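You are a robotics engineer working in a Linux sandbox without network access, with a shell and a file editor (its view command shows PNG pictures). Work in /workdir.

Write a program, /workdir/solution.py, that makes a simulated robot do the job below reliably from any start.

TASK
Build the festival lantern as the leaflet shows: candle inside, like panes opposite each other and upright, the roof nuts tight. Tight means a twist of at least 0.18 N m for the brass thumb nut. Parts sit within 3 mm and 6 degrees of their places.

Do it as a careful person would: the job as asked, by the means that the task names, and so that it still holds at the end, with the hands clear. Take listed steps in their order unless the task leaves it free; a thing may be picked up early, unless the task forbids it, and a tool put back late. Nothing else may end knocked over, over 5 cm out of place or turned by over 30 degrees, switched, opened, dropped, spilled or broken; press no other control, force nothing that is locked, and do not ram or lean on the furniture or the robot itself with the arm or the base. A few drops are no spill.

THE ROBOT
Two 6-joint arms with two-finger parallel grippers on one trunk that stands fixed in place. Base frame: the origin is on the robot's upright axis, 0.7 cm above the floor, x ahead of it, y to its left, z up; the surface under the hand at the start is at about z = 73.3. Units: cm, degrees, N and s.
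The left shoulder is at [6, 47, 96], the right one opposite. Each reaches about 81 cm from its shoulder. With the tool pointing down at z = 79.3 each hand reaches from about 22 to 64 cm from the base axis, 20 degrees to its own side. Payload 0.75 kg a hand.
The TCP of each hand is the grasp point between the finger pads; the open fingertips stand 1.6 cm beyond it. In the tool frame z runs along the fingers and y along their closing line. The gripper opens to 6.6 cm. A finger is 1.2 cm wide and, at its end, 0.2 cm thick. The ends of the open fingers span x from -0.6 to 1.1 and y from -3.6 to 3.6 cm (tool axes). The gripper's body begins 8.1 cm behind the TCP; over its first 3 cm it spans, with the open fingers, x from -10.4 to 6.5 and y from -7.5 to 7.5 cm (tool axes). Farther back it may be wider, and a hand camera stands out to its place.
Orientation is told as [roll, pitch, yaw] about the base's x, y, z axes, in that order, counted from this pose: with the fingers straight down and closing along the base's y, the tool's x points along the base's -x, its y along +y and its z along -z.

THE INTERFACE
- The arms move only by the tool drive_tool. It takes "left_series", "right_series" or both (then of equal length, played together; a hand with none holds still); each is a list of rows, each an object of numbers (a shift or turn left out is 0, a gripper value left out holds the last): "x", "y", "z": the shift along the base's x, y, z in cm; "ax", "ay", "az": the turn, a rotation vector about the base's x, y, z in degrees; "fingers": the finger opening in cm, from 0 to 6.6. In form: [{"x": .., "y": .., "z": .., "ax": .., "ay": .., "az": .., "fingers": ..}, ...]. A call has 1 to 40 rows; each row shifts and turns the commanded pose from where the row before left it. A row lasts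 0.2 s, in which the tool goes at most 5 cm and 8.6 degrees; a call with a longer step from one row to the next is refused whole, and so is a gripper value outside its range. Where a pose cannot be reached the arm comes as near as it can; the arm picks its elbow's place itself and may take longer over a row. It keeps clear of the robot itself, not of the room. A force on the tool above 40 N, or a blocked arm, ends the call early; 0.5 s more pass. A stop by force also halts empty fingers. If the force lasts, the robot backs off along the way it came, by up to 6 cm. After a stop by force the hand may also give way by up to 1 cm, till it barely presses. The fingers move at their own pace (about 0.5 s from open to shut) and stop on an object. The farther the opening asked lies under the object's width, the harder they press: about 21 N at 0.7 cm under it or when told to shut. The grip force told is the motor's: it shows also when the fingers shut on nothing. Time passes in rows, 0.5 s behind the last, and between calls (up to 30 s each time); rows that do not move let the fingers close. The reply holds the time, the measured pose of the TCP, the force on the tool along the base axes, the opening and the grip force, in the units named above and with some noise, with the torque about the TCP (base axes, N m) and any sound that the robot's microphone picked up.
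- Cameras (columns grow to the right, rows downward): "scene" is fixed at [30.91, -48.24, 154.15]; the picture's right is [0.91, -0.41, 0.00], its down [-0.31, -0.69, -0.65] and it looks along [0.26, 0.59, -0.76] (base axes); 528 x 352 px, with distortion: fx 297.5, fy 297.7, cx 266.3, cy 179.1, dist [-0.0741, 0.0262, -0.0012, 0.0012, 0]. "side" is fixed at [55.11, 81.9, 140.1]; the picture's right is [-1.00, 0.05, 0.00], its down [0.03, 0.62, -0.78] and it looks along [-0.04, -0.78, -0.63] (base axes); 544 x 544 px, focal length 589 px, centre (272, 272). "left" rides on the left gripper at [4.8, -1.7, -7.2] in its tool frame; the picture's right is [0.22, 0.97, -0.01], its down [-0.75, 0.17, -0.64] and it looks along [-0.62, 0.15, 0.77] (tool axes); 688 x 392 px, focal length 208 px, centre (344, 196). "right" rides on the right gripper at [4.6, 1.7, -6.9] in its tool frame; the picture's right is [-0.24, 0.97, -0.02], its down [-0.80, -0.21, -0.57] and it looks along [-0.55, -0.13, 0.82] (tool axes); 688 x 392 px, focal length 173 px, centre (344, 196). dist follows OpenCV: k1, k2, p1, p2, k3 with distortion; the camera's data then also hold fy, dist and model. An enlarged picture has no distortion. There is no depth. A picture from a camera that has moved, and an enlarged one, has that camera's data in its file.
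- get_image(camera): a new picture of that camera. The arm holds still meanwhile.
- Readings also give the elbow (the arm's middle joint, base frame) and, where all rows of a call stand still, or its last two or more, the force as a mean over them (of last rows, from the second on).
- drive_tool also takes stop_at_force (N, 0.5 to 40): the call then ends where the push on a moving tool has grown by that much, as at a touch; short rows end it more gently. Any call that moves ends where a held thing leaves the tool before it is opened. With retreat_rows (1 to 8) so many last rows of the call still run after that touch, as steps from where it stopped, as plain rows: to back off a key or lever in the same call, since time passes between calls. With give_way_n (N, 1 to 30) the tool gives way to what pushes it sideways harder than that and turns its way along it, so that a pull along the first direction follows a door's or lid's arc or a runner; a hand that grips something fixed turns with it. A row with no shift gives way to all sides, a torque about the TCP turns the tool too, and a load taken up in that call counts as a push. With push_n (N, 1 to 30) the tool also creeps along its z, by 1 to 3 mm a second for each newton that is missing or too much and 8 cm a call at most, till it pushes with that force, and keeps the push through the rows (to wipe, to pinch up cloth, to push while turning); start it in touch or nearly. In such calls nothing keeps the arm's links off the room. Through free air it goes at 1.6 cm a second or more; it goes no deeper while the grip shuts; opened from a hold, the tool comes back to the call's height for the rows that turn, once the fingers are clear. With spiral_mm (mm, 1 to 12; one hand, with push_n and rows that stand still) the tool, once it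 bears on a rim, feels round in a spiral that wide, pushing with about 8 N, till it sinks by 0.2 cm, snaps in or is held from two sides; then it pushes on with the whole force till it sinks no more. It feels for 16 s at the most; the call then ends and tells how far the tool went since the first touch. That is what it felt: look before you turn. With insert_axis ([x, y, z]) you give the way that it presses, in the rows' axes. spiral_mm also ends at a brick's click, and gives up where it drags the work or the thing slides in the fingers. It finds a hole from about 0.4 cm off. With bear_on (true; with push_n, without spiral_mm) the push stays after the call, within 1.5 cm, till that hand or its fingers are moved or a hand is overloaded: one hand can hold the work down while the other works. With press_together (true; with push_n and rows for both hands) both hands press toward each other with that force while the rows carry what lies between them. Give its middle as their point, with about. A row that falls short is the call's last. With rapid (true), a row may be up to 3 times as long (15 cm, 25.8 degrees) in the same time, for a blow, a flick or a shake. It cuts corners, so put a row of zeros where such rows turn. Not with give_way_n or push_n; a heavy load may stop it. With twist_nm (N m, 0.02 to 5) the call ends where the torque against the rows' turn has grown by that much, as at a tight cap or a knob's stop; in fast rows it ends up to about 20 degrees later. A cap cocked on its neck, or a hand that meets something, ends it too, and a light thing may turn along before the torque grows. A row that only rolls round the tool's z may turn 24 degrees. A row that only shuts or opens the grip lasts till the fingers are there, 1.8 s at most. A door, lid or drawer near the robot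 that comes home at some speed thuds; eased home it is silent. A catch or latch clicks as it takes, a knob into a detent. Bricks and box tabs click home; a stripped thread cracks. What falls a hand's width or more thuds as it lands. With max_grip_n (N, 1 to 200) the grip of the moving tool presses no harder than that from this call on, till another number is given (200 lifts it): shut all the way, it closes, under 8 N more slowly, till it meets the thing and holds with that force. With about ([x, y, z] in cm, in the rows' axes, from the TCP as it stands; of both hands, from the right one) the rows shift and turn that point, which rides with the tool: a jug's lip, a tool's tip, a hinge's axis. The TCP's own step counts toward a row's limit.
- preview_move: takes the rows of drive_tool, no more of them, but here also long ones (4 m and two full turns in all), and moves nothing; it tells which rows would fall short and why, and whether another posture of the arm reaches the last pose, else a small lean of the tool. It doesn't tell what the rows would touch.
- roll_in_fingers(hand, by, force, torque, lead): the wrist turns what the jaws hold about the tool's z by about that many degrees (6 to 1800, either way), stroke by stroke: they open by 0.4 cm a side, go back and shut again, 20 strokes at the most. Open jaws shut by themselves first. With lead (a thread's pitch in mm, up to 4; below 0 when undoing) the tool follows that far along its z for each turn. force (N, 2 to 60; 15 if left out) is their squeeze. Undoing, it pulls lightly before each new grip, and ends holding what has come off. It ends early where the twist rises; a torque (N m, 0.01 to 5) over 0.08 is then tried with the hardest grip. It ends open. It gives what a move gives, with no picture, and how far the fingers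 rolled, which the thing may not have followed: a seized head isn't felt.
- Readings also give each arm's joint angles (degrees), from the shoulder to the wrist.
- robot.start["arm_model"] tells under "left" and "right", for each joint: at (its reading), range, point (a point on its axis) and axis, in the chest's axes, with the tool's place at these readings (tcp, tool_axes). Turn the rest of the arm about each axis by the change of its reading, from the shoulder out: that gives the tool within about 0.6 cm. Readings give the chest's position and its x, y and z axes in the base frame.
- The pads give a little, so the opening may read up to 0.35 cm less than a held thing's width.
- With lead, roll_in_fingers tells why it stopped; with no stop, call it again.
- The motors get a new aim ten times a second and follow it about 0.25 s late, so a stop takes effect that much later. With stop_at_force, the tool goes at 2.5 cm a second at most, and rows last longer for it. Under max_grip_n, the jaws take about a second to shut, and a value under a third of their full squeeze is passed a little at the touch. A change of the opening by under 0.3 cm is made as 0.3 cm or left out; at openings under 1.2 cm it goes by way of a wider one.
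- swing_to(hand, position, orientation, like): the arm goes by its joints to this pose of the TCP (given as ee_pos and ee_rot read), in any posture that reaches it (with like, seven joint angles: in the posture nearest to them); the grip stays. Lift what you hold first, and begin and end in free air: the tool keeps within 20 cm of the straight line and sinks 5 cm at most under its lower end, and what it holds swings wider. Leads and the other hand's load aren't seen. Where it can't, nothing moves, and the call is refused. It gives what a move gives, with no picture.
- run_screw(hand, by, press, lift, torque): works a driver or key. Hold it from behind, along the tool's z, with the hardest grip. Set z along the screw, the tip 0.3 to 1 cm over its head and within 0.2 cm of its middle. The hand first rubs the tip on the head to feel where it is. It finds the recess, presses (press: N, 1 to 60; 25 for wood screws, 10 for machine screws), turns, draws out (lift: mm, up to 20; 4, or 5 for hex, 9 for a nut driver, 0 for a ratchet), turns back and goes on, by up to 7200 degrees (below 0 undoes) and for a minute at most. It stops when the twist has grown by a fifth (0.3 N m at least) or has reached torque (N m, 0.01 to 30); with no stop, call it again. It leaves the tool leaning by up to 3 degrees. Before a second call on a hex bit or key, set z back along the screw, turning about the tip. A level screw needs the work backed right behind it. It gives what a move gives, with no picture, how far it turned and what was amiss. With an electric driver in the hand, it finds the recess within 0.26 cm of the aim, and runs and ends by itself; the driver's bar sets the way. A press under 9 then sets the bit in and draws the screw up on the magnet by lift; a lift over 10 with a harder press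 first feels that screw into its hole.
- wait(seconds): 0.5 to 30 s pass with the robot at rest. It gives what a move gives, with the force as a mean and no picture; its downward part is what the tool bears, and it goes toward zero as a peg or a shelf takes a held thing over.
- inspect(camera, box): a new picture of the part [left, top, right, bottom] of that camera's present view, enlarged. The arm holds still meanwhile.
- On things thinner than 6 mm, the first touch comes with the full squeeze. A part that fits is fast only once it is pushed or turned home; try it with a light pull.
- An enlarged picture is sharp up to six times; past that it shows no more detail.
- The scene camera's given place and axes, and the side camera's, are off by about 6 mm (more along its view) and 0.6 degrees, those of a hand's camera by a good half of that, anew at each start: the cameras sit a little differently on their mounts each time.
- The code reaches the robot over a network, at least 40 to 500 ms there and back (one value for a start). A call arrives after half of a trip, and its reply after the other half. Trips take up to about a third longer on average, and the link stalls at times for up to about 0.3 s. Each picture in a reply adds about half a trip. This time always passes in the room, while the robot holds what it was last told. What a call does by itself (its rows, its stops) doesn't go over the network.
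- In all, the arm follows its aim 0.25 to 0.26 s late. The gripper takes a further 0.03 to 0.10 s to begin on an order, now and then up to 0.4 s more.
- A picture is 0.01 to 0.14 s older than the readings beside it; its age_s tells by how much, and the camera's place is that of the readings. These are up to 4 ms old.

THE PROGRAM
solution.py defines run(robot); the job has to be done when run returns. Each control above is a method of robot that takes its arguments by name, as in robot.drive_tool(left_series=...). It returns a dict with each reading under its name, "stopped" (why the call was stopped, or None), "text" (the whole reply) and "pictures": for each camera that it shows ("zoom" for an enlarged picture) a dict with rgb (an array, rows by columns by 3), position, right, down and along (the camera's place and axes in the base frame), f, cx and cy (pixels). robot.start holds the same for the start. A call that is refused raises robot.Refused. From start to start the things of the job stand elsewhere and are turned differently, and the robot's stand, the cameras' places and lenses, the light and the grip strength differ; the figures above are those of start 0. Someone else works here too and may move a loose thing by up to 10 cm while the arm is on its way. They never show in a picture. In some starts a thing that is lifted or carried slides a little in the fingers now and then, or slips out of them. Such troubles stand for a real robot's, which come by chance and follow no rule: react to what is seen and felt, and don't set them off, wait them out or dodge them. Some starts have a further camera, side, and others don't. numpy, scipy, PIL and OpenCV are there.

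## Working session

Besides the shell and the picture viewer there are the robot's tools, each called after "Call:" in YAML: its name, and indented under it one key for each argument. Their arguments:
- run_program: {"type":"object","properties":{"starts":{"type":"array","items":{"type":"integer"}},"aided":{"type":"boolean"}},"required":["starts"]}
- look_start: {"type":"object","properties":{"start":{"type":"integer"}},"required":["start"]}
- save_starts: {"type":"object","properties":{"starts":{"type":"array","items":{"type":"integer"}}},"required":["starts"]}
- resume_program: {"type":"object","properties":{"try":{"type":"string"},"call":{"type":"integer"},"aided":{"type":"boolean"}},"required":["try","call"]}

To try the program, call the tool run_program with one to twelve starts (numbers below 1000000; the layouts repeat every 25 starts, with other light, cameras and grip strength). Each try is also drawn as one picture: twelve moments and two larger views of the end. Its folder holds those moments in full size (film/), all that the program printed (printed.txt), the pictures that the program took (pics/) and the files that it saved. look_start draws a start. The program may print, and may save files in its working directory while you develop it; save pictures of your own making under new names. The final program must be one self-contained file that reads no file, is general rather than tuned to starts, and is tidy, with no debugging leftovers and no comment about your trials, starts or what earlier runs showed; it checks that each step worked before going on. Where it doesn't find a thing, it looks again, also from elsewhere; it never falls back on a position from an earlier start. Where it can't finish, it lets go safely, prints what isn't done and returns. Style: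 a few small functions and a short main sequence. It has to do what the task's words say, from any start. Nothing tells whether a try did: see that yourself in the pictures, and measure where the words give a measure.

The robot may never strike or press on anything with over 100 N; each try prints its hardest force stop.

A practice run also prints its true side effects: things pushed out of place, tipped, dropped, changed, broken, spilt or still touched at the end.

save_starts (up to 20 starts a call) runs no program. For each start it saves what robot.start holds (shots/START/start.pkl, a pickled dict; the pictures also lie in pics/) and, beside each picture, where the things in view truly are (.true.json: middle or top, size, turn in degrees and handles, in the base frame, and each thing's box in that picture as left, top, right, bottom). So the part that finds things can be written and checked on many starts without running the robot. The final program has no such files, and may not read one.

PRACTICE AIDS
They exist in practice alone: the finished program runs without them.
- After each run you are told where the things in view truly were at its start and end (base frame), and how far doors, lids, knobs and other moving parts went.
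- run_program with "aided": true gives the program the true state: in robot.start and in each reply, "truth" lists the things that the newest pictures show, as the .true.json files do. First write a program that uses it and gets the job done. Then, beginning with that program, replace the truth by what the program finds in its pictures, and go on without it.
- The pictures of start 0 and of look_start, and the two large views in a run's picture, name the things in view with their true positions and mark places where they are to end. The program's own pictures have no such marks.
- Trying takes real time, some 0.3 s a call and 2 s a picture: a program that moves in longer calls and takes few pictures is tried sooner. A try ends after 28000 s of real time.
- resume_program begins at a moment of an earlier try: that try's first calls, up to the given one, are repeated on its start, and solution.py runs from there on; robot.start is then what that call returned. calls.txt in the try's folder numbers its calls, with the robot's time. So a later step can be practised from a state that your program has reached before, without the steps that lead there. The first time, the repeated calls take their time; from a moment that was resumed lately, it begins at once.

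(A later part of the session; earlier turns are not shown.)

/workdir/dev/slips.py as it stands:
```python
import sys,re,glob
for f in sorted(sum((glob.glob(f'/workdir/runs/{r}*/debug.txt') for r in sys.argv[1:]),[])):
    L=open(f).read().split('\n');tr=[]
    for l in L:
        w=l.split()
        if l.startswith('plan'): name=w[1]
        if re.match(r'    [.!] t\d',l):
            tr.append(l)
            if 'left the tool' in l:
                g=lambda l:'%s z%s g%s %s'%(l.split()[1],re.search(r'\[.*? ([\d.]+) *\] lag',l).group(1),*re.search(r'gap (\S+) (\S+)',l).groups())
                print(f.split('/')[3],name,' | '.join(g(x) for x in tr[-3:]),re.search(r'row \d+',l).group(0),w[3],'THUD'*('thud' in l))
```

Call:
run_program:
  starts: [59,60,62,66,67,69,72,73,81,63,65,68]

```text
start 59: the program ran to its end; ended at 2675 s after 1166 calls; force stops 0; side effects: none; picture: runs/052_start59/film.png
truly, at the start (base frame, cm): lantern base middle [57.9, 3.8, 82.3], turned -87.0 degrees; grooved post middle [49.6, 46.5, 81.4], turned 117.0 degrees; grooved post middle [51.6, 43.1, 81.4], turned -61.0 degrees; grooved post middle [57.1, 39.4, 81.4], turned -12.0 degrees; grooved post middle [62.7, 40.6, 81.4], turned -128.0 degrees; red lantern pane middle [40.6, 35.8, 81.4], turned -118.0 degrees; yellow lantern pane middle [51.8, 29.8, 81.4], turned -118.0 degrees; red lantern pane middle [46.2, 32.8, 81.4], turned -118.0 degrees; yellow lantern pane middle [57.4, 26.8, 81.4], turned -118.0 degrees; battery candle middle [61.0, -29.5, 78.1], turned 69.0 degrees; lantern roof middle [66.6, -14.6, 77.5], turned -93.0 degrees; brass thumb nut middle [41.4, -5.3, 75.3], turned 80.0 degrees; brass thumb nut middle [45.1, -13.6, 75.3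], turned 116.0 degrees; brass thumb nut middle [46.0, -18.7, 75.3], turned 91.0 degrees; brass thumb nut middle [49.5, -27.6, 75.3], turned 84.0 degrees; pine parts board middle [51.4, 35.4, 75.9], turned -118.0 degrees
truly, at the end (base frame, cm): lantern base middle [28.8, 5.7, 82.3], turned -46.0 degrees; grooved post middle [28.6, -2.5, 82.7], turned -136.0 degrees; grooved post middle [20.6, 5.9, 82.7], turned -47.0 degrees; grooved post middle [37.0, 5.5, 82.7], turned -46.0 degrees; grooved post middle [28.9, 13.9, 82.7], turned -136.0 degrees; red lantern pane middle [24.8, 9.9, 82.6], turned 44.0 degrees; yellow lantern pane middle [24.6, 1.6, 82.6], turned 134.0 degrees; red lantern pane middle [32.8, 1.5, 82.6], turned 44.0 degrees; yellow lantern pane middle [32.9, 9.6, 82.6], turned 134.0 degrees; battery candle middle [28.8, 5.8, 80.5], turned 97.0 degrees; lantern roof middle [28.8, 5.8, 91.9], turned -46.0 degrees; brass thumb nut middle [28.9, 13.9, 90.3], turned -108.0 degrees; brass thumb nut middle [20.6, 5.9, 90.3], turned 126.0 degrees; brass thumb nut middle [28.6, -2.5, 90.3], turned 98.0 degrees; brass thumb nut middle [37.0, 5.5, 90.3], turned 89.0 degrees; white melon seed dish middle [49.6, -44.1, 76.0], turned 13.0 degrees

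start 60: the program ran to its end; ended at 3303 s after 1593 calls; force stops 0; side effects: none; picture: runs/052_start60/film.png
truly, at the start (base frame, cm): lantern base middle [61.1, 14.1, 81.0], turned -92.0 degrees; grooved post middle [39.4, 46.7, 80.1], turned 36.0 degrees; grooved post middle [46.6, 48.7, 80.1], turned 117.0 degrees; grooved post middle [51.8, 46.9, 80.1], turned -8.0 degrees; grooved post middle [58.4, 44.5, 80.1], turned 126.0 degrees; red lantern pane middle [46.1, 33.7, 80.0], turned -93.0 degrees; yellow lantern pane middle [52.3, 33.3, 80.0], turned -93.0 degrees; red lantern pane middle [58.6, 33.0, 80.0], turned -93.0 degrees; yellow lantern pane middle [39.9, 34.1, 80.0], turned -93.0 degrees; battery candle middle [52.7, -23.1, 76.9], turned 118.0 degrees; lantern roof middle [64.4, -11.3, 76.2], turned -80.0 degrees; brass thumb nut middle [49.2, 10.1, 74.0], turned 81.0 degrees; brass thumb nut middle [45.6, -10.1, 74.0], turned 115.0 degrees; brass thumb nut middle [48.2, -13.9, 74.0], turned 139.0 degrees; brass thumb nut middle [43.3, -17.1, 74.0], turned 72.0 degrees; pine parts board middle [49.7, 38.2, 74.6], turned -93.0 degrees
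truly, at the end (base frame, cm): lantern base middle [28.9, 3.9, 81.0], turned -113.0 degrees; grooved post middle [25.9, 11.4, 81.3], turned -23.0 degrees; grooved post middle [36.4, 6.9, 81.3], turned 67.0 degrees; grooved post middle [31.9, -3.6, 81.3], turned -23.0 degrees; grooved post middle [21.3, 0.9, 81.3], turned -24.0 degrees; red lantern pane middle [31.1, 9.2, 81.3], turned -23.0 degrees; yellow lantern pane middle [34.2, 1.7, 81.3], turned -113.0 degrees; red lantern pane middle [26.6, -1.4, 81.3], turned -23.0 degrees; yellow lantern pane middle [23.7, 6.2, 81.3], turned -113.0 degrees; lantern roof middle [28.9, 4.0, 90.4], turned -23.0 degrees; brass thumb nut middle [36.4, 6.9, 88.9], turned 146.0 degrees; brass thumb nut middle [25.9, 11.5, 88.9], turned 99.0 degrees; brass thumb nut middle [21.4, 0.9, 88.9], turned 149.0 degrees; brass thumb nut middle [31.9, -3.6, 88.9], turned 85.0 degrees; pine parts board middle [49.7, 38.2, 74.6], turned -93.0 degrees; white melon seed dish middle [52.7, -39.0, 74.9], turned -34.0 degrees
Mishap: the right arm was stopped: stopped in row 14 (right hand): the held thing left the tool; the commanded pose is now the measured one.
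Mishap: the right arm was stopped: stopped in row 8 (right hand): the held thing left the tool; the commanded pose is now the measured one.
Mishap: the left arm was stopped: stopped in row 4 (left hand): the held thing left the tool; the commanded pose is now the measured one.

start 62: the program ran to its end; ended at 3517 s after 1575 calls; force stops 0; side effects: none; picture: runs/052_start62/film.png
truly, at the start (base frame, cm): lantern base middle [56.2, 2.2, 81.1], turned -91.0 degrees; grooved post middle [44.8, 34.5, 80.3], turned -92.0 degrees; grooved post middle [50.5, 34.3, 80.3], turned -92.0 degrees; grooved post middle [56.3, 34.1, 80.3], turned -92.0 degrees; grooved post middle [62.0, 33.9, 80.3], turned -92.0 degrees; red lantern pane middle [44.6, 22.4, 80.3], turned -92.0 degrees; yellow lantern pane middle [56.1, 22.0, 80.3], turned -92.0 degrees; red lantern pane middle [50.3, 22.2, 80.3], turned -92.0 degrees; yellow lantern pane middle [61.8, 21.8, 80.3], turned -92.0 degrees; battery candle middle [54.8, -37.0, 77.3], turned 88.0 degrees; lantern roof middle [67.2, -23.5, 76.7], turned -90.0 degrees; brass thumb nut middle [39.5, -1.4, 74.7], turned 127.0 degrees; brass thumb nut middle [52.4, -13.0, 74.7], turned 80.0 degrees; brass thumb nut middle [45.6, -18.1, 74.7], turned 106.0 degrees; brass thumb nut middle [44.7, -23.0, 74.7], turned 98.0 degrees; pine parts board middle [53.1, 26.4, 75.3], turned -92.0 degrees
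truly, at the end (base frame, cm): lantern base middle [28.9, 4.2, 81.1], turned -59.0 degrees; grooved post middle [27.1, -3.0, 81.5], turned -150.0 degrees; grooved post middle [21.7, 6.1, 81.5], turned -149.0 degrees; grooved post middle [36.1, 2.4, 81.5], turned -150.0 degrees; grooved post middle [30.7, 11.4, 81.5], turned -149.0 degrees; red lantern pane middle [26.3, 8.8, 81.4], turned -149.0 degrees; yellow lantern pane middle [24.4, 1.5, 81.4], turned -59.0 degrees; red lantern pane middle [31.6, -0.3, 81.4], turned -149.0 degrees; yellow lantern pane middle [33.4, 7.0, 81.4], turned -59.0 degrees; battery candle middle [28.9, 4.2, 79.4], turned 104.0 degrees; lantern roof middle [28.9, 4.3, 89.8], turned -59.0 degrees; brass thumb nut middle [35.0, -24.4, 75.0], turned 29.0 degrees; brass thumb nut middle [21.7, 6.0, 88.4], turned 120.0 degrees; brass thumb nut middle [36.1, 2.4, 88.4], turned -154.0 degrees; brass thumb nut middle [30.7, 11.4, 88.4], turned -78.0 degrees; white melon seed dish middle [48.9, -44.1, 75.8], turned -19.0 degrees
Mishap: the right arm was stopped: stopped in row 7 (right hand): the held thing left the tool; the commanded pose is now the measured one.
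Mishap: the nut is not where it was.
Mishap: the fingers missed the nut.
Mishap: the fingers missed the nut.
Mishap: the fingers missed the nut.
Not built in: nut

start 66: the program ran to its end; ended at 2562 s after 1193 calls; force stops 0; side effects: none; picture: runs/052_start66/film.png
truly, at the start (base frame, cm): lantern base middle [54.7, 10.6, 82.0], turned -76.0 degrees; grooved post middle [50.8, 44.5, 81.2], turned -70.0 degrees; grooved post middle [55.3, 46.1, 81.2], turned 96.0 degrees; grooved post middle [60.8, 44.3, 81.2], turned -170.0 degrees; grooved post middle [66.4, 47.4, 81.2], turned 171.0 degrees; red lantern pane middle [66.1, 33.4, 81.1], turned -93.0 degrees; yellow lantern pane middle [60.3, 33.7, 81.1], turned -93.0 degrees; red lantern pane middle [54.5, 33.9, 81.1], turned -93.0 degrees; yellow lantern pane middle [48.8, 34.2, 81.1], turned -93.0 degrees; battery candle middle [60.0, -27.8, 78.2], turned 91.0 degrees; lantern roof middle [63.8, -13.5, 77.6], turned -102.0 degrees; brass thumb nut middle [46.9, -11.8, 75.6], turned 62.0 degrees; brass thumb nut middle [46.9, -16.9, 75.6], turned 90.0 degrees; brass thumb nut middle [36.0, -17.4, 75.6], turned 74.0 degrees; brass thumb nut middle [49.8, -20.8, 75.6], turned 76.0 degrees; small socket wheel middle [23.5, 76.8, 76.4], turned -85.0 degrees
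truly, at the end (base frame, cm): lantern base middle [29.8, 3.8, 82.0], turned -38.0 degrees; grooved post middle [22.4, 2.9, 82.3], turned -128.0 degrees; grooved post middle [37.3, 4.6, 82.3], turned 52.0 degrees; grooved post middle [29.0, 11.2, 82.3], turned 142.0 degrees; grooved post middle [30.7, -3.7, 82.3], turned 141.0 degrees; red lantern pane middle [34.0, 0.4, 82.3], turned 52.0 degrees; yellow lantern pane middle [33.1, 7.8, 82.3], turned -38.0 degrees; red lantern pane middle [25.7, 6.9, 82.3], turned -128.0 degrees; yellow lantern pane middle [26.6, -0.5, 82.3], turned -38.0 degrees; battery candle middle [29.8, 3.8, 80.3], turned 127.0 degrees; lantern roof middle [29.8, 3.7, 90.8], turned -38.0 degrees; brass thumb nut middle [37.3, 4.6, 89.3], turned 63.0 degrees; brass thumb nut middle [29.0, 11.2, 89.3], turned 106.0 degrees; brass thumb nut middle [30.7, -3.7, 89.3], turned 89.0 degrees; brass thumb nut middle [22.4, 2.9, 89.3], turned 106.0 degrees; white melon seed dish middle [47.8, -42.4, 76.6], turned 40.0 degrees
Mishap: the candle is not where it was.

start 67: the program ran to its end; ended at 3362 s after 1489 calls; force stops 0; side effects: none; picture: runs/052_start67/film.png
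truly, at the start (base frame, cm): lantern base middle [54.6, -0.3, 81.1], turned -101.0 degrees; grooved post middle [51.2, 33.8, 80.2], turned -10.0 degrees; grooved post middle [55.4, 36.3, 80.2], turned -40.0 degrees; grooved post middle [62.4, 33.6, 80.2], turned 97.0 degrees; grooved post middle [70.2, 35.1, 80.2], turned -120.0 degrees; red lantern pane middle [49.8, 22.4, 80.1], turned -98.0 degrees; yellow lantern pane middle [60.0, 20.5, 80.1], turned -85.0 degrees; red lantern pane middle [56.1, 21.5, 80.1], turned -98.0 degrees; yellow lantern pane middle [68.7, 19.8, 80.1], turned -98.0 degrees; battery candle middle [55.3, -39.1, 76.9], turned 66.0 degrees; lantern roof middle [62.6, -24.2, 76.2], turned -88.0 degrees; brass thumb nut middle [39.5, -7.9, 74.0], turned 132.0 degrees; brass thumb nut middle [51.4, -20.7, 74.0], turned 108.0 degrees; brass thumb nut middle [44.8, -23.5, 74.0], turned 107.0 degrees; brass thumb nut middle [48.9, -40.9, 74.0], turned 43.0 degrees; small socket wheel middle [35.9, 67.0, 74.8], turned -130.0 degrees
truly, at the end (base frame, cm): lantern base middle [29.9, 3.6, 81.1], turned -76.0 degrees; grooved post middle [37.1, -0.6, 81.5], turned -76.0 degrees; grooved post middle [22.9, 7.8, 81.5], turned -75.0 degrees; grooved post middle [34.2, 10.7, 81.5], turned 14.0 degrees; grooved post middle [25.7, -3.5, 81.5], turned -166.0 degrees; red lantern pane middle [28.6, 9.3, 81.4], turned 14.0 degrees; yellow lantern pane middle [24.3, 2.1, 81.4], turned 104.0 degrees; red lantern pane middle [31.4, -2.1, 81.4], turned -166.0 degrees; yellow lantern pane middle [35.7, 5.1, 81.4], turned 104.0 degrees; battery candle middle [30.0, 3.7, 79.2], turned 108.0 degrees; lantern roof middle [29.9, 3.6, 90.7], turned -76.0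 degrees; brass thumb nut middle [25.7, -3.5, 89.2], turned 170.0 degrees; brass thumb nut middle [37.0, -0.6, 89.2], turned -63.0 degrees; brass thumb nut middle [22.9, 7.8, 89.2], turned -48.0 degrees; brass thumb nut middle [34.2, 10.7, 89.2], turned 69.0 degrees; white melon seed dish middle [47.9, -55.0, 74.8], turned -2.0 degrees
Mishap: the right arm was stopped: stopped in row 8 (right hand): the held thing left the tool; the commanded pose is now the measured one.

start 69: the program ran to its end; ended at 2960 s after 1340 calls; force stops 0; side effects: none; picture: runs/052_start69/film.png
truly, at the start (base frame, cm): lantern base middle [61.6, 8.9, 80.2], turned -89.0 degrees; grooved post middle [46.8, 38.2, 79.4], turned -127.0 degrees; grooved post middle [50.4, 42.5, 79.4], turned 47.0 degrees; grooved post middle [56.9, 40.5, 79.4], turned -85.0 degrees; grooved post middle [63.2, 45.6, 79.4], turned -79.0 degrees; red lantern pane middle [49.6, 28.5, 79.4], turned -78.0 degrees; yellow lantern pane middle [60.6, 30.9, 79.4], turned -78.0 degrees; red lantern pane middle [55.1, 29.7, 79.4], turned -78.0 degrees; yellow lantern pane middle [66.1, 32.1, 79.4], turned -78.0 degrees; battery candle middle [63.2, -29.6, 76.5], turned 132.0 degrees; lantern roof middle [69.2, -13.5, 75.9], turned -67.0 degrees; brass thumb nut middle [39.8, 3.1, 74.0], turned 106.0 degrees; brass thumb nut middle [49.8, -12.2, 74.0], turned 49.0 degrees; brass thumb nut middle [38.8, -9.8, 74.0], turned 97.0 degrees; brass thumb nut middle [48.7, -26.2, 74.0], turned 124.0 degrees; pine parts board middle [56.7, 34.4, 74.5], turned -78.0 degrees
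truly, at the end (base frame, cm): lantern base middle [30.2, 4.2, 80.2], turned -41.0 degrees; grooved post middle [22.9, 3.6, 80.6], turned -131.0 degrees; grooved post middle [30.8, -3.1, 80.6], turned 50.0 degrees; grooved post middle [29.6, 11.5, 80.6], turned -131.0 degrees; grooved post middle [37.5, 4.8, 80.6], turned -130.0 degrees; red lantern pane middle [26.2, 7.5, 80.5], turned -130.0 degrees; yellow lantern pane middle [26.8, 0.2, 80.5], turned -41.0 degrees; red lantern pane middle [34.1, 0.7, 80.5], turned -130.0 degrees; yellow lantern pane middle [33.5, 8.1, 80.5], turned 139.0 degrees; battery candle middle [30.1, 4.1, 78.6], turned -103.0 degrees; lantern roof middle [30.3, 4.2, 88.8], turned -40.0 degrees; brass thumb nut middle [37.5, 4.8, 87.4], turned 84.0 degrees; brass thumb nut middle [22.9, 3.6, 87.4], turned 39.0 degrees; brass thumb nut middle [30.8, -3.1, 87.4], turned 84.0 degrees; brass thumb nut middle [29.6, 11.5, 87.4], turned 145.0 degrees; white melon seed dish middle [54.9, -37.5, 75.0], turned -34.0 degrees

start 72: the program ran to its end; ended at 2897 s after 1420 calls; force stops 0; side effects: none; picture: runs/052_start72/film.png
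truly, at the start (base frame, cm): lantern base middle [53.3, 9.3, 81.7], turned -73.0 degrees; grooved post middle [47.5, 41.1, 80.9], turned -21.0 degrees; grooved post middle [54.0, 43.2, 80.9], turned -75.0 degrees; grooved post middle [58.7, 47.5, 80.9], turned -137.0 degrees; grooved post middle [64.0, 46.7, 80.9], turned 120.0 degrees; red lantern pane middle [67.5, 36.6, 80.8], turned -71.0 degrees; yellow lantern pane middle [56.2, 32.7, 80.8], turned -71.0 degrees; red lantern pane middle [61.8, 34.6, 80.8], turned -71.0 degrees; yellow lantern pane middle [50.5, 30.8, 80.8], turned -71.0 degrees; battery candle middle [58.0, -32.9, 77.8], turned 113.0 degrees; lantern roof middle [67.6, -17.1, 77.1], turned -85.0 degrees; brass thumb nut middle [44.9, -10.6, 75.1], turned 105.0 degrees; brass thumb nut middle [52.7, -17.0, 75.1], turned 138.0 degrees; brass thumb nut middle [40.2, -13.2, 75.1], turned 111.0 degrees; brass thumb nut middle [49.3, -12.9, 75.1], turned 72.0 degrees; small socket wheel middle [19.4, 71.3, 75.8], turned -97.0 degrees
truly, at the end (base frame, cm): lantern base middle [29.0, 5.3, 81.7], turned -37.0 degrees; grooved post middle [27.9, 13.0, 82.1], turned -37.0 degrees; grooved post middle [36.7, 6.4, 82.1], turned -127.0 degrees; grooved post middle [21.3, 4.2, 82.1], turned 143.0 degrees; grooved post middle [30.2, -2.3, 82.1], turned 54.0 degrees; red lantern pane middle [33.4, 2.1, 82.0], turned -127.0 degrees; yellow lantern pane middle [32.3, 9.6, 82.0], turned -37.0 degrees; red lantern pane middle [24.6, 8.5, 82.0], turned -126.0 degrees; yellow lantern pane middle [25.7, 0.9, 82.0], turned -37.0 degrees; battery candle middle [29.0, 5.4, 80.0], turned 150.0 degrees; lantern roof middle [29.0, 5.5, 90.8], turned -37.0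 degrees; brass thumb nut middle [27.9, 13.0, 89.3], turned -75.0 degrees; brass thumb nut middle [22.8, 2.4, 89.6], turned 168.0 degrees; brass thumb nut middle [36.7, 6.5, 89.3], turned -71.0 degrees; brass thumb nut middle [21.3, 4.2, 89.3], turned -91.0 degrees; white melon seed dish middle [49.0, -42.5, 75.9], turned 31.0 degrees
Mishap: the fingers missed the nut.
Mishap: no hand can take the nut there.
Mishap: no hand can take the nut there.
Mishap: the nut is not where it was.
Mishap: no hand can take the nut there.
Not built in: nut

start 73: the program ran to its end; ended at 3139 s after 1487 calls; force stops 0; side effects: none; picture: runs/052_start73/film.png
truly, at the start (base frame, cm): lantern base middle [57.1, 8.6, 81.3], turned -90.0 degrees; grooved post middle [47.5, 40.7, 80.5], turned -173.0 degrees; grooved post middle [52.2, 43.3, 80.5], turned -91.0 degrees; grooved post middle [60.5, 43.5, 80.5], turned -131.0 degrees; grooved post middle [64.1, 47.1, 80.5], turned 152.0 degrees; red lantern pane middle [68.7, 34.0, 80.4], turned -77.0 degrees; yellow lantern pane middle [57.0, 31.2, 80.4], turned -77.0 degrees; red lantern pane middle [62.8, 32.6, 80.4], turned -77.0 degrees; yellow lantern pane middle [51.1, 29.8, 80.4], turned -77.0 degrees; battery candle middle [58.0, -28.8, 77.4], turned 82.0 degrees; lantern roof middle [66.9, -12.6, 76.7], turned -95.0 degrees; brass thumb nut middle [43.8, 8.1, 74.6], turned 42.0 degrees; brass thumb nut middle [45.3, -6.5, 74.6], turned 109.0 degrees; brass thumb nut middle [47.7, -19.2, 74.6], turned 62.0 degrees; brass thumb nut middle [53.9, -23.5, 74.6], turned 117.0 degrees; small socket wheel middle [29.9, 74.6, 75.4], turned -114.0 degrees
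truly, at the end (base frame, cm): lantern base middle [30.6, 5.7, 81.3], turned -38.0 degrees; grooved post middle [29.6, 13.5, 81.7], turned 140.0 degrees; grooved post middle [38.3, 6.6, 81.7], turned -128.0 degrees; grooved post middle [22.8, 4.8, 81.7], turned 142.0 degrees; grooved post middle [31.4, -2.1, 81.7], turned 142.0 degrees; red lantern pane middle [35.0, 2.3, 81.6], turned -129.0 degrees; yellow lantern pane middle [34.1, 10.0, 81.6], turned -38.0 degrees; red lantern pane middle [26.2, 9.0, 81.6], turned -128.0 degrees; yellow lantern pane middle [27.1, 1.4, 81.6], turned -38.0 degrees; battery candle middle [30.6, 5.7, 79.6], turned 120.0 degrees; lantern roof middle [30.6, 5.6, 90.5], turned -38.0 degrees; brass thumb nut middle [38.3, 6.6, 89.0], turned 38.0 degrees; brass thumb nut middle [22.8, 4.8, 89.0], turned 27.0 degrees; brass thumb nut middle [31.5, -2.1, 89.0], turned 15.0 degrees; brass thumb nut middle [29.6, 13.5, 89.0], turned -143.0 degrees; white melon seed dish middle [51.9, -37.8, 75.5], turned 38.0 degrees

start 81: the program ran to its end; ended at 2625 s after 1240 calls; force stops 0; side effects: none; picture: runs/052_start81/film.png
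truly, at the start (base frame, cm): lantern base middle [53.9, 9.8, 82.5], turned -95.0 degrees; grooved post middle [41.9, 47.2, 81.6], turned -18.0 degrees; grooved post middle [47.4, 43.4, 81.6], turned 114.0 degrees; grooved post middle [52.2, 48.2, 81.6], turned -171.0 degrees; grooved post middle [59.5, 49.0, 81.6], turned 84.0 degrees; red lantern pane middle [43.3, 32.4, 81.5], turned -85.0 degrees; yellow lantern pane middle [55.9, 33.4, 81.5], turned -85.0 degrees; red lantern pane middle [49.6, 32.9, 81.5], turned -85.0 degrees; yellow lantern pane middle [62.2, 34.0, 81.5], turned -85.0 degrees; battery candle middle [64.2, -31.1, 78.3], turned 83.0 degrees; lantern roof middle [64.2, -13.3, 77.6], turned -75.0 degrees; brass thumb nut middle [40.3, -5.1, 75.5], turned 139.0 degrees; brass thumb nut middle [47.7, -13.7, 75.5], turned 60.0 degrees; brass thumb nut middle [40.6, -14.5, 75.5], turned 88.0 degrees; brass thumb nut middle [51.9, -12.8, 75.5], turned 62.0 degrees; pine parts board middle [52.1, 37.9, 76.1], turned -85.0 degrees
truly, at the end (base frame, cm): lantern base middle [29.1, 3.6, 82.5], turned -113.0 degrees; grooved post middle [26.0, 11.2, 82.8], turned -26.0 degrees; grooved post middle [21.5, 0.6, 82.8], turned -21.0 degrees; grooved post middle [32.2, -4.0, 82.8], turned 156.0 degrees; grooved post middle [36.7, 6.6, 82.8], turned 68.0 degrees; red lantern pane middle [31.4, 8.8, 82.8], turned -23.0 degrees; yellow lantern pane middle [23.7, 6.0, 82.8], turned -113.0 degrees; red lantern pane middle [27.0, -1.7, 82.8], turned -23.0 degrees; yellow lantern pane middle [34.5, 1.3, 82.8], turned -113.0 degrees; battery candle middle [29.1, 3.6, 80.6], turned 134.0 degrees; lantern roof middle [29.0, 3.6, 92.0], turned -23.0 degrees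; brass thumb nut middle [26.0, 11.2, 90.5], turned -166.0 degrees; brass thumb nut middle [36.7, 6.7, 90.5], turned -13.0 degrees; brass thumb nut middle [32.2, -4.0, 90.5], turned 3.0 degrees; brass thumb nut middle [21.5, 0.5, 90.5], turned -26.0 degrees; white melon seed dish middle [48.1, -36.3, 76.3], turned 62.0 degrees

start 63: the program ran to its end; ended at 2600 s after 1221 calls; force stops 0; side effects: none; picture: runs/052_start63/film.png
truly, at the start (base frame, cm): lantern base middle [59.5, 8.8, 80.6], turned -72.0 degrees; grooved post middle [45.2, 40.7, 79.8], turned 85.0 degrees; grooved post middle [49.7, 42.6, 79.8], turned 98.0 degrees; grooved post middle [53.3, 38.8, 79.8], turned -119.0 degrees; grooved post middle [60.9, 38.0, 79.8], turned -90.0 degrees; red lantern pane middle [42.0, 30.8, 79.8], turned -105.0 degrees; yellow lantern pane middle [52.8, 28.0, 79.8], turned -105.0 degrees; red lantern pane middle [47.4, 29.4, 79.8], turned -105.0 degrees; yellow lantern pane middle [58.2, 26.6, 79.8], turned -105.0 degrees; battery candle middle [51.0, -19.7, 77.0], turned 78.0 degrees; lantern roof middle [61.8, -7.9, 76.4], turned -77.0 degrees; brass thumb nut middle [42.2, 5.6, 74.4], turned 109.0 degrees; brass thumb nut middle [51.1, -11.9, 74.4], turned 76.0 degrees; brass thumb nut middle [41.5, -8.0, 74.4], turned 69.0 degrees; brass thumb nut middle [56.2, -28.0, 74.4], turned 77.0 degrees; pine parts board middle [51.0, 32.8, 75.0], turned -105.0 degrees
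truly, at the end (base frame, cm): lantern base middle [29.9, 3.7, 80.6], turned -32.0 degrees; grooved post middle [36.9, 5.3, 80.9], turned 58.0 degrees; grooved post middle [22.9, 2.1, 80.9], turned 57.0 degrees; grooved post middle [31.5, -3.4, 80.9], turned -122.0 degrees; grooved post middle [28.3, 10.7, 80.9], turned -122.0 degrees; red lantern pane middle [25.6, 6.3, 80.9], turned -122.0 degrees; yellow lantern pane middle [27.2, -0.7, 80.9], turned -32.0 degrees; red lantern pane middle [34.2, 0.9, 80.9], turned -122.0 degrees; yellow lantern pane middle [32.7, 8.0, 80.9], turned -33.0 degrees; battery candle middle [29.9, 3.8, 79.0], turned 106.0 degrees; lantern roof middle [29.9, 3.7, 89.0], turned -32.0 degrees; brass thumb nut middle [36.9, 5.3, 87.7], turned 26.0 degrees; brass thumb nut middle [31.5, -3.3, 87.7], turned 22.0 degrees; brass thumb nut middle [22.9, 2.1, 87.7], turned 30.0 degrees; brass thumb nut middle [28.3, 10.7, 87.7], turned -156.0 degrees; yellow walnut dish middle [50.5, -53.9, 75.4], turned -158.0 degrees

start 65: the program ran to its end; ended at 2763 s after 1322 calls; force stops 0; side effects: none; picture: runs/052_start65/film.png
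truly, at the start (base frame, cm): lantern base middle [55.6, -12.4, 80.6], turned -123.0 degrees; grooved post middle [40.6, 26.6, 79.8], turned 173.0 degrees; grooved post middle [45.8, 28.0, 79.8], turned -14.0 degrees; grooved post middle [51.9, 26.6, 79.8], turned -107.0 degrees; grooved post middle [58.7, 23.0, 79.8], turned 63.0 degrees; red lantern pane middle [40.4, 15.8, 79.7], turned -97.0 degrees; yellow lantern pane middle [46.1, 15.1, 79.7], turned -97.0 degrees; red lantern pane middle [51.7, 14.3, 79.7], turned -97.0 degrees; yellow lantern pane middle [57.4, 13.6, 79.7], turned -97.0 degrees; battery candle middle [59.0, -50.5, 76.8], turned 101.0 degrees; lantern roof middle [57.8, -36.1, 76.2], turned -89.0 degrees; brass thumb nut middle [37.9, -22.8, 74.2], turned 117.0 degrees; brass thumb nut middle [38.0, -28.7, 74.2], turned 86.0 degrees; brass thumb nut middle [31.7, -38.4, 74.2], turned 52.0 degrees; brass thumb nut middle [45.4, -47.2, 74.2], turned 115.0 degrees; pine parts board middle [49.6, 18.9, 74.7], turned -97.0 degrees
truly, at the end (base frame, cm): lantern base middle [27.6, 2.1, 80.6], turned 156.0 degrees; grooved post middle [24.9, 9.0, 80.9], turned 156.0 degrees; grooved post middle [34.6, 4.8, 80.9], turned -24.0 degrees; grooved post middle [30.3, -4.9, 80.9], turned -114.0 degrees; grooved post middle [20.7, -0.7, 80.9], turned -24.0 degrees; red lantern pane middle [32.4, -0.1, 80.9], turned -114.0 degrees; yellow lantern pane middle [29.8, 6.8, 80.9], turned -23.0 degrees; red lantern pane middle [22.8, 4.1, 80.9], turned -113.0 degrees; yellow lantern pane middle [25.6, -2.8, 80.9], turned 156.0 degrees; battery candle middle [27.7, 2.1, 78.9], turned 168.0 degrees; lantern roof middle [27.7, 2.1, 89.3], turned -24.0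 degrees; brass thumb nut middle [34.6, 4.8, 87.8], turned 86.0 degrees; brass thumb nut middle [30.3, -4.8, 87.8], turned 70.0 degrees; brass thumb nut middle [24.9, 9.0, 87.8], turned 49.0 degrees; brass thumb nut middle [20.7, -0.6, 87.8], turned 145.0 degrees; small socket wheel middle [30.6, 59.4, 75.0], turned -114.0 degrees

start 68: the program ran to its end; ended at 3283 s after 1626 calls; force stops 0; side effects: none; picture: runs/052_start68/film.png
truly, at the start (base frame, cm): lantern base middle [51.6, 5.2, 82.0], turned -56.0 degrees; grooved post middle [47.3, 38.2, 81.2], turned -57.0 degrees; grooved post middle [52.5, 36.6, 81.2], turned -114.0 degrees; grooved post middle [59.4, 39.6, 81.2], turned -28.0 degrees; grooved post middle [63.0, 37.7, 81.2], turned 167.0 degrees; red lantern pane middle [49.5, 25.4, 81.1], turned -88.0 degrees; yellow lantern pane middle [60.9, 25.8, 81.1], turned -88.0 degrees; red lantern pane middle [55.2, 25.6, 81.1], turned -88.0 degrees; yellow lantern pane middle [66.6, 26.1, 81.1], turned -88.0 degrees; battery candle middle [72.6, -30.9, 78.2], turned 76.0 degrees; lantern roof middle [62.1, -16.9, 77.6], turned -100.0 degrees; brass thumb nut middle [45.1, -10.3, 75.6], turned 69.0 degrees; brass thumb nut middle [49.5, -13.1, 75.6], turned 107.0 degrees; brass thumb nut middle [43.5, -26.4, 75.6], turned 67.0 degrees; brass thumb nut middle [45.5, -30.2, 75.6], turned 96.0 degrees; small socket wheel middle [27.4, 73.8, 76.4], turned -76.0 degrees
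truly, at the end (base frame, cm): lantern base middle [30.4, 4.6, 82.0], turned -48.0 degrees; grooved post middle [30.1, -2.8, 82.3], turned -138.0 degrees; grooved post middle [30.8, 12.0, 82.3], turned -136.0 degrees; grooved post middle [23.1, 4.9, 82.3], turned -48.0 degrees; grooved post middle [37.8, 4.2, 82.3], turned 132.0 degrees; red lantern pane middle [26.9, 8.4, 82.3], turned -138.0 degrees; yellow lantern pane middle [26.5, 1.1, 82.3], turned 132.0 degrees; red lantern pane middle [33.9, 0.7, 82.3], turned -138.0 degrees; yellow lantern pane middle [34.3, 8.1, 82.3], turned 132.0 degrees; battery candle middle [30.4, 4.6, 80.3], turned -32.0 degrees; lantern roof middle [30.4, 4.5, 90.6], turned -48.0 degrees; brass thumb nut middle [30.8, 12.0, 89.2], turned 129.0 degrees; brass thumb nut middle [37.8, 4.2, 89.2], turned -123.0 degrees; brass thumb nut middle [30.1, -2.8, 89.2], turned 174.0 degrees; brass thumb nut middle [23.0, 4.9, 89.2], turned -93.0 degrees; white melon seed dish middle [43.9, -41.5, 76.5], turned -50.0 degrees
```

```bash
cd /workdir && grep -n "PRINT\|== step" runs/052_start62/debug.txt | tail -12; grep -n "PRINT\|== step" runs/052_start72/debug.txt | tail -12; python3 dev/slips.py 052
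```

```text
1686:== step 12 nut t 2350.10 real 3534
1952:== step 13 nut t 2844.10 real 4385
1980:PRINT Mishap: the right arm was stopped: stopped in row 7 (right hand): the held thing left the tool; the commanded pose is now the measured one.
2052:== step 14 nut t 3008.80 real 4521
2068:PRINT Mishap: the nut is not where it was.
2140:== step 15 nut t 3159.50 real 4645
2163:PRINT Mishap: the fingers missed the nut.
2235:== step 16 nut t 3319.20 real 4745
2258:PRINT Mishap: the fingers missed the nut.
2330:== step 17 nut t 3478.40 real 4845
2353:PRINT Mishap: the fingers missed the nut.
2354:PRINT Not built in: nut
1674:== step 12 nut t 1868.30 real 2819
1898:== step 13 nut t 2232.00 real 3408
2009:PRINT Mishap: the fingers missed the nut.
2252:== step 14 nut t 2500.70 real 3715
2253:PRINT Mishap: no hand can take the nut there.
2495:== step 15 nut t 2620.80 real 3826
2496:PRINT Mishap: no hand can take the nut there.
2738:== step 16 nut t 2742.00 real 3940
2750:PRINT Mishap: the nut is not where it was.
2998:== step 17 nut t 2879.60 real 4071
2999:PRINT Mishap: no hand can take the nut there.
3000:PRINT Not built in: nut
052_start60 roof t1205.7 z80.03 g2.40 28N | t1206.5 z80.04 g2.40 27N | t1210.3 z96.91 g0.00 17N row 14 n14 THUD
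052_start60 roof t1356.4 z80.58 g2.40 27N | t1357.2 z80.58 g2.40 27N | t1359.8 z89.46 g0.00 21N row 8 n14 
052_start60 nut t1979.8 z77.17 g2.48 27N | t1980.6 z77.22 g2.48 27N | t1982.5 z79.88 g0.00 22N row 4 n16 
052_start62 nut t2875.6 z78.36 g2.26 33N | t2876.6 z78.36 g2.26 33N | t2878.8 z87. g0.00 20N row 7 n15 
052_start67 nut t2678.9 z77.54 g2.50 33N | t2679.8 z77.55 g2.50 33N | t2682.0 z86.51 g0.00 26N row 8 n16 
```

View /workdir/runs/052_start72/film.png

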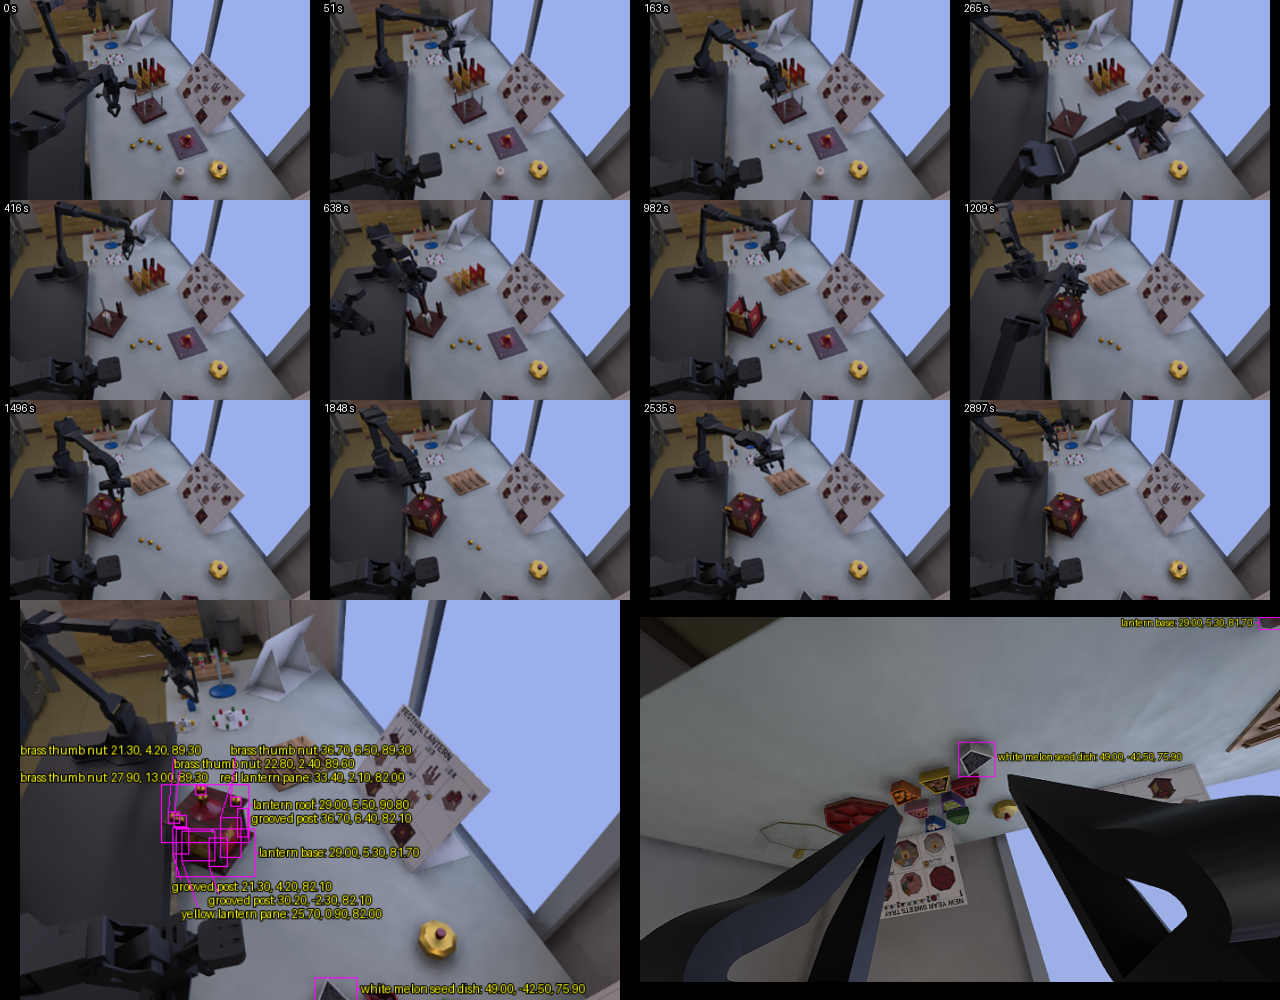

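```bash
cd /workdir && sed -n 1898,2010p runs/052_start72/debug.txt | grep -v "\. view\|\. fit" | cut -c1-170 | tail -68
```

```text
    . t2269.0 r n15 [30.47 -0.98 99.27] lag[ 0.1  -1.33  1.31 -0.03 -0.63 -0.4 ] gap 2.38 22N F[3.3, 6.1, -0.3] T0.00  
    . t2271.0 r n6 [30.45 -1.01 94.65] lag[-0.06  0.53  1.37  0.08 -0.9  -0.02] gap 2.38 22N F[0.6, 1.5, 1.9] T0.01  
    . t2272.8 r n6 [30.39 -1.08 92.96] lag[-0.14  0.68  0.57  0.12 -0.24 -0.02] gap 2.38 22N F[0.2, 0.9, 1.0] T0.00  
    . t2274.2 r n4 [30.36 -1.15 92.31] lag[-0.14  0.68  0.21  0.09 -0.01  0.06] gap 2.38 22N F[0.6, 1.1, 0.2] T0.01  
    . t2280.6 l n29 [36.36 26.87 98.3 ] lag[ 0.15  0.88 -0.72 -0.9   0.53  0.58] gap 6.59 0N F[-2.1, 0.6, -1.2] T0.02  
    . t2284.8 l n18 [13.72 21.72 98.4 ] lag[-0.24  0.21  0.04  0.78 -0.3  -0.73] gap 6.59 0N F[-0.2, 2.9, -2.8] T-0.07  
  measure base 0.47 [-0.07 -0.08 -0.   -0.12  0.02  0.11] [29.08  6.09 74.24]
  measure base 0.50 [ 0.03 -0.05 -0.02  0.03  0.13  0.  ] [29.14  6.08 74.22]
  measure nut 0.61 [-0.04  0.   -0.16  0.02 -0.07 -0.  ] [30.17 -1.57 90.23]
  seen [-0.04 -0.01  1.17  0.26  0.35  0.04]
    . t2288.3 r n5 [30.05 -1.03 92.13] lag[ 0.26  0.23  0.04 -0.1   0.21  0.11] gap 2.38 22N F[2.4, 2.7, -0.1] T0.03  
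   down 1.10 [ 0.12 -0.08  0.99] -0.10
    . t2289.6 r n4 [30.02 -1.01 91.94] lag[ 0.22  0.82  0.08 -0.01  0.15 -0.09] gap 2.38 22N F[0.6, 0.7, 0.6] T0.01  
   down 0.80 [ 0.09 -0.05  0.8 ] 0.60
    . t2291.0 r n4 [29.99 -0.99 91.71] lag[ 0.18  0.72  0.44 -0.02 -0.3   0.08] gap 2.38 22N F[-1.5, -1.7, -0.4] T0.00  
   down 0.50 [ 0.06 -0.04  0.57] -0.40
    . t2292.3 r n4 [29.99 -0.92 91.6 ] lag[ 0.14  0.78  0.68 -0.03 -0.4   0.27] gap 2.38 22N F[0.9, 0.3, 1.1] T0.02  
   down 0.20 [0.07 0.03 0.46] 1.10
    . t2293.9 r n5 [30.02 -0.94 91.3 ] lag[ 0.17  0.83  0.66 -0.07 -0.39  0.34] gap 2.38 22N F[0.3, 0.6, 1.0] T0.01  
   down -0.10 [0.09 0.01 0.16] 1.00
    . t2295.4 r n5 [30.   -0.95 91.21] lag[ 0.17  0.98  0.81 -0.08 -0.7   0.34] gap 2.38 22N F[-0.8, -0.9, 9.0] T0.05  
   down -0.40 [0.07 0.   0.07] 9.00
  stud end 0.07
    . t2297.2 r n6 [30.32 -1.11 92.04] lag[-0.18 -1.   -0.25 -0.03 -0.   -0.27] gap 2.38 21N F[-0.2, 0.7, -3.3] T-0.01  
   down 1.10 [-0.07  0.01  0.9 ] -3.30
    . t2298.6 r n4 [30.32 -1.1  91.96] lag[-0.16 -0.82  0.62  0.01 -0.43 -0.15] gap 2.38 22N F[3.8, 6.7, -0.7] T0.00  
   down 0.80 [-0.07  0.03  0.82] -0.70
    . t2299.9 r n4 [30.29 -1.12 91.82] lag[-0.18  0.07  0.68 -0.01 -0.63 -0.1 ] gap 2.38 22N F[2.1, 2.7, 0.8] T0.01  
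   down 0.50 [-0.1   0.01  0.68] 0.80
    . t2301.4 r n5 [30.37 -1.05 91.6 ] lag[-0.16  0.91  0.48  0.04 -0.13 -0.03] gap 2.38 22N F[1.6, 1.1, 0.1] T0.00  
   down 0.20 [-0.01  0.09  0.45] 0.10
    . t2303.0 r n5 [30.41 -1.04 91.42] lag[-0.12  0.94  0.7   0.1  -0.36  0.  ] gap 2.38 22N F[-0.4, 0.9, 0.8] T-0.01  
   down -0.10 [0.03 0.1  0.27] 0.80
    . t2304.6 r n5 [30.41 -1.01 91.17] lag[-0.11  1.07  0.59  0.07 -0.18 -0.02] gap 2.38 22N F[0.9, 2.4, 11.5] T0.01  
   down -0.40 [0.03 0.14 0.03] 11.50
    . t2305.5 r n1 [30.35 -1.07 91.  ] lag[-0.14  1.01  0.35  0.08 -0.08  0.05] gap 4.25 0N F[0.2, 0.6, 1.8] T0.03  
    . t2307.4 r n7 [30.38 -1.17 94.94] lag[ 0.05 -0.76 -0.38  0.08 -0.06  0.2 ] gap 4.25 0N F[1.4, 0.8, -3.1] T-0.01  
    . t2311.0 l n15 [ 29.65  43.88 102.52] lag[ 1.    0.41 -0.18 -0.73 -0.77  1.06] gap 6.59 0N F[-0.9, -0.6, -1.2] T0.00  
    . t2312.8 r n6 [30.38 -1.18 98.5 ] lag[ 0.   -0.49 -0.32  0.01  0.04  0.07] gap 4.25 0N F[-0.2, -1.4, -1.3] T-0.01  
    . t2314.5 r n6 [23.71 -3.23 99.14] lag[ 0.15 -0.56  0.44  0.11  0.08  0.3 ] gap 6.55 0N F[2.8, 6.6, 1.1] T0.04  
    . t2316.4 r n6 [30.34 -1.35 99.06] lag[-0.02  1.41 -1.33 -0.13  0.8  -0.06] gap 6.55 0N F[-3.0, -5.6, -2.3] T0.00  
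  measure nut 0.48 [ 0.21  0.31  0.01 -0.    0.   -0.  ] [30.04 -1.23 89.08]
    . t2319.0 r n8 [30.35 -0.95 94.44] lag[ 0.28  0.93  0.49 -0.14 -0.22  0.45] gap 4.25 0N F[0.8, 0.8, 1.7] T0.01  
  measure nut 0.49 [-0.04  0.01 -0.    0.   -0.   -0.  ] [30.01 -1.26 89.08]
    . t2320.9 r n6 [30.2  -0.9  93.07] lag[ 0.13  0.74  0.5  -0.16 -0.21 -0.06] gap 4.25 0N F[-0.2, 0.9, 1.2] T0.03  
    . t2322.6 r n5 [30.2  -0.91 92.2 ] lag[-0.    0.7   0.42  0.02 -0.1  -0.17] gap 4.25 0N F[0.3, 0.1, 1.6] T0.00  
    . t2324.2 r n5 [30.21 -0.91 91.52] lag[-0.06  0.7   0.46  0.17 -0.14 -0.06] gap 4.25 0N F[0.4, 1.0, 2.2] T0.00  
    . t2325.5 r n4 [30.25 -0.82 91.05] lag[-0.05  0.51  0.84  0.15 -0.33 -0.03] gap 4.25 0N F[0.4, 0.4, 1.9] T0.01  
  at grasp [ 0.06  0.11  0.07  0.01 -0.09 -0.01] 1.90
    . t2326.5 r n1 [30.24 -0.89 90.98] lag[-0.01  0.63  0.45  0.11 -0.18  0.02] gap 2.66 22N F[0.9, 0.0, 2.6] T0.00  
  grip nut 2.66 2.44
    . t2333.6 r n33 [30.67 -2.08 90.94] lag[ 0.97 -0.02 -0.19  0.07  0.22  0.48] gap 2.66 22N F[4.2, 1.5, 4.2] T0.04  
    . t2334.6 r n1 [29.97 -1.74 90.96] lag[ 0.14  0.04 -0.25 -0.12  0.18  0.3 ] gap 4.25 0N F[-0.5, -0.5, -0.3] T0.03  
    . t2343.1 r n40 [29.78 -1.05 91.04] lag[ 0.05 -0.51  0.05  0.04  0.06 -0.53] gap 4.25 0N F[2.0, 4.8, 0.7] T0.01  
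    . t2348.3 r n23 [29.65 -1.55 90.79] lag[-0.09 -0.53 -0.2  -0.03  0.3  -0.18] gap 4.25 0N F[1.2, 3.4, -1.6] T-0.03  
    . t2349.7 r n4 [29.67 -1.52 90.81] lag[-0.11 -0.71  0.18 -0.05 -0.05 -0.03] gap 4.25 0N F[1.9, 3.6, -1.1] T-0.02  
    . t2350.6 r n1 [30.08 -1.71 90.88] lag[ 0.38 -0.57  0.14  0.03  0.07 -0.08] gap 2.41 22N F[3.7, 5.2, -0.3] T0.02  
  grip nut 2.41 2.44
    . t2359.2 r n40 [30.29 -1.15 91.22] lag[-0.11 -0.13  0.54 -0.17 -0.28  0.64] gap 2.41 22N F[1.3, 2.3, -1.6] T-0.01  
    . t2364.3 r n23 [30.13 -1.53 90.99] lag[ 0.17 -0.13  0.27 -0.05  0.27  0.11] gap 2.41 22N F[4.0, 5.7, 1.2] T0.04  
    . t2365.3 r n1 [30.03 -1.51 90.94] lag[ 0.03 -0.14  0.2  -0.01  0.27 -0.13] gap 4.21 0N F[2.1, 4.9, 0.7] T-0.01  
    . t2373.8 r n40 [29.9  -0.89 91.5 ] lag[ 0.07 -0.16  0.53  0.06 -0.08 -0.67] gap 4.21 0N F[1.6, 3.0, 0.2] T-0.01  
    . t2379.0 r n23 [29.63 -1.46 90.83] lag[-0.15 -0.43 -0.09 -0.04  0.34 -0.53] gap 4.21 0N F[4.0, 6.2, -1.3] T-0.01  
    . t2380.3 r n4 [29.66 -1.53 90.71] lag[-0.14 -0.26 -0.1  -0.09  0.31 -0.01] gap 4.21 0N F[2.9, 4.7, -0.6] T-0.02  
    . t2381.3 r n1 [29.93 -1.83 90.68] lag[ 0.28 -0.31 -0.03  0.01 -0.12 -0.08] gap 0.50 22N F[2.7, 5.1, -0.1] T-0.04  
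  grip nut 0.50 2.44
PRINT Mishap: the fingers missed the nut.
    . t2382.1 l n1 [ 29.67  43.94 102.53] lag[ 0.52  0.   -0.27 -0.5  -0.34  0.67] gap 6.59 0N F[-0.2, -0.1, -1.7] T0.02  
```

```bash
cd /workdir && sed -n 1898,2010p runs/052_start72/debug.txt | grep "\. view\|\. fit\|measure" | cut -c1-100 | tr '\n' ';' | cut -c1-2000; echo; cat dev/state.py; grep -h "stud end" runs/05[2]_*/debug.txt runs/049*/debug.txt | awk '{print $3}' | sort -n | tr '\n' ' '
```

```text
    . view 189 right f=914;    . view 190 right f=903;    . fit 243;    . fit 244;  measure nut 0.65 [-0.04 -0.05  0.02 -0.   -0.    0.  ] [ 52.47 -16.54  73.98];    . view 191 right f=907;    . fit 245;    . fit 246;  measure nut 0.73 [-0.   -0.01 -0.    0.    0.   -0.  ] [ 52.47 -16.54  73.98];    . view 192 left f=485;    . view 193 left f=528;    . fit 247;    . fit 248;  measure base 0.47 [-0.07 -0.08 -0.   -0.12  0.02  0.11] [29.08  6.09 74.24];    . view 194 right f=182;    . view 195 right f=485;    . fit 249;    . fit 250;  measure base 0.50 [ 0.03 -0.05 -0.02  0.03  0.13  0.  ] [29.14  6.08 74.22];    . fit 251;    . fit 252;  measure nut 0.61 [-0.04  0.   -0.16  0.02 -0.07 -0.  ] [30.17 -1.57 90.23];    . view 196 right f=903;    . view 197 right f=907;    . fit 253;    . fit 254;  measure nut 0.48 [ 0.21  0.31  0.01 -0.    0.   -0.  ] [30.04 -1.23 89.08];    . view 198 right f=907;    . fit 255;    . fit 256;  measure nut 0.49 [-0.04  0.01 -0.    0.   -0.   -0.  ] [30.01 -1.26 89.08];

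exec(open('/workdir/dev/load.py').read())
def state(r,k):
    c=pickle.load(open(f'/workdir/runs/{r}/check.pkl','rb'))[k];b=Bench.__new__(Bench);b.arms=[]
    for s in c['arms']:
        a=Arm.__new__(Arm);a.__dict__.update(s);a.chain=Chain.__new__(Chain);a.chain.__dict__.update(s['chain']);a.load=None;b.arms.append(a)
    P=[Part(**dict(p,shape=BOARD if p['name']=='board' else KINDS[p['name']].shape)) for p in c['parts']]
    b.lantern,b.board,*b.loose=P;b.table,b.clutter,b.done=c['table'],c['clutter'],c['done'];b.lantern.shape=built(b.done);return b
0.07 0.14 0.14 0.16 0.19 0.20 0.20 0.21 0.21 0.21 0.21 0.23 0.23 0.23 0.24 0.25 0.25 0.27 0.27 0.27 0.28 0.28 0.28 0.28 0.28 0.29 0.29 0.29 0.29 0.30 0.30 0.30 0.30 0.30 0.30 0.30 0.31 0.31 0.32 0.32 0.32 0.33 0.33 0.33 0.33 0.33 0.33 0.33 0.33 0.34 0.34 0.34 0.34 0.34 0.34 0.35 0.35 0.36 0.36 0.36 0.36 0.36 0.36 0.36 0.37 0.37 0.37 0.37 0.38 0.38 0.38 0.38 0.39 0.39 0.39 0.40 0.40 0.40 0.40 0.40 0.41 0.41 0.41 0.42 0.42 0.43 0.43 0.43 0.44 0.47 0.52 
```

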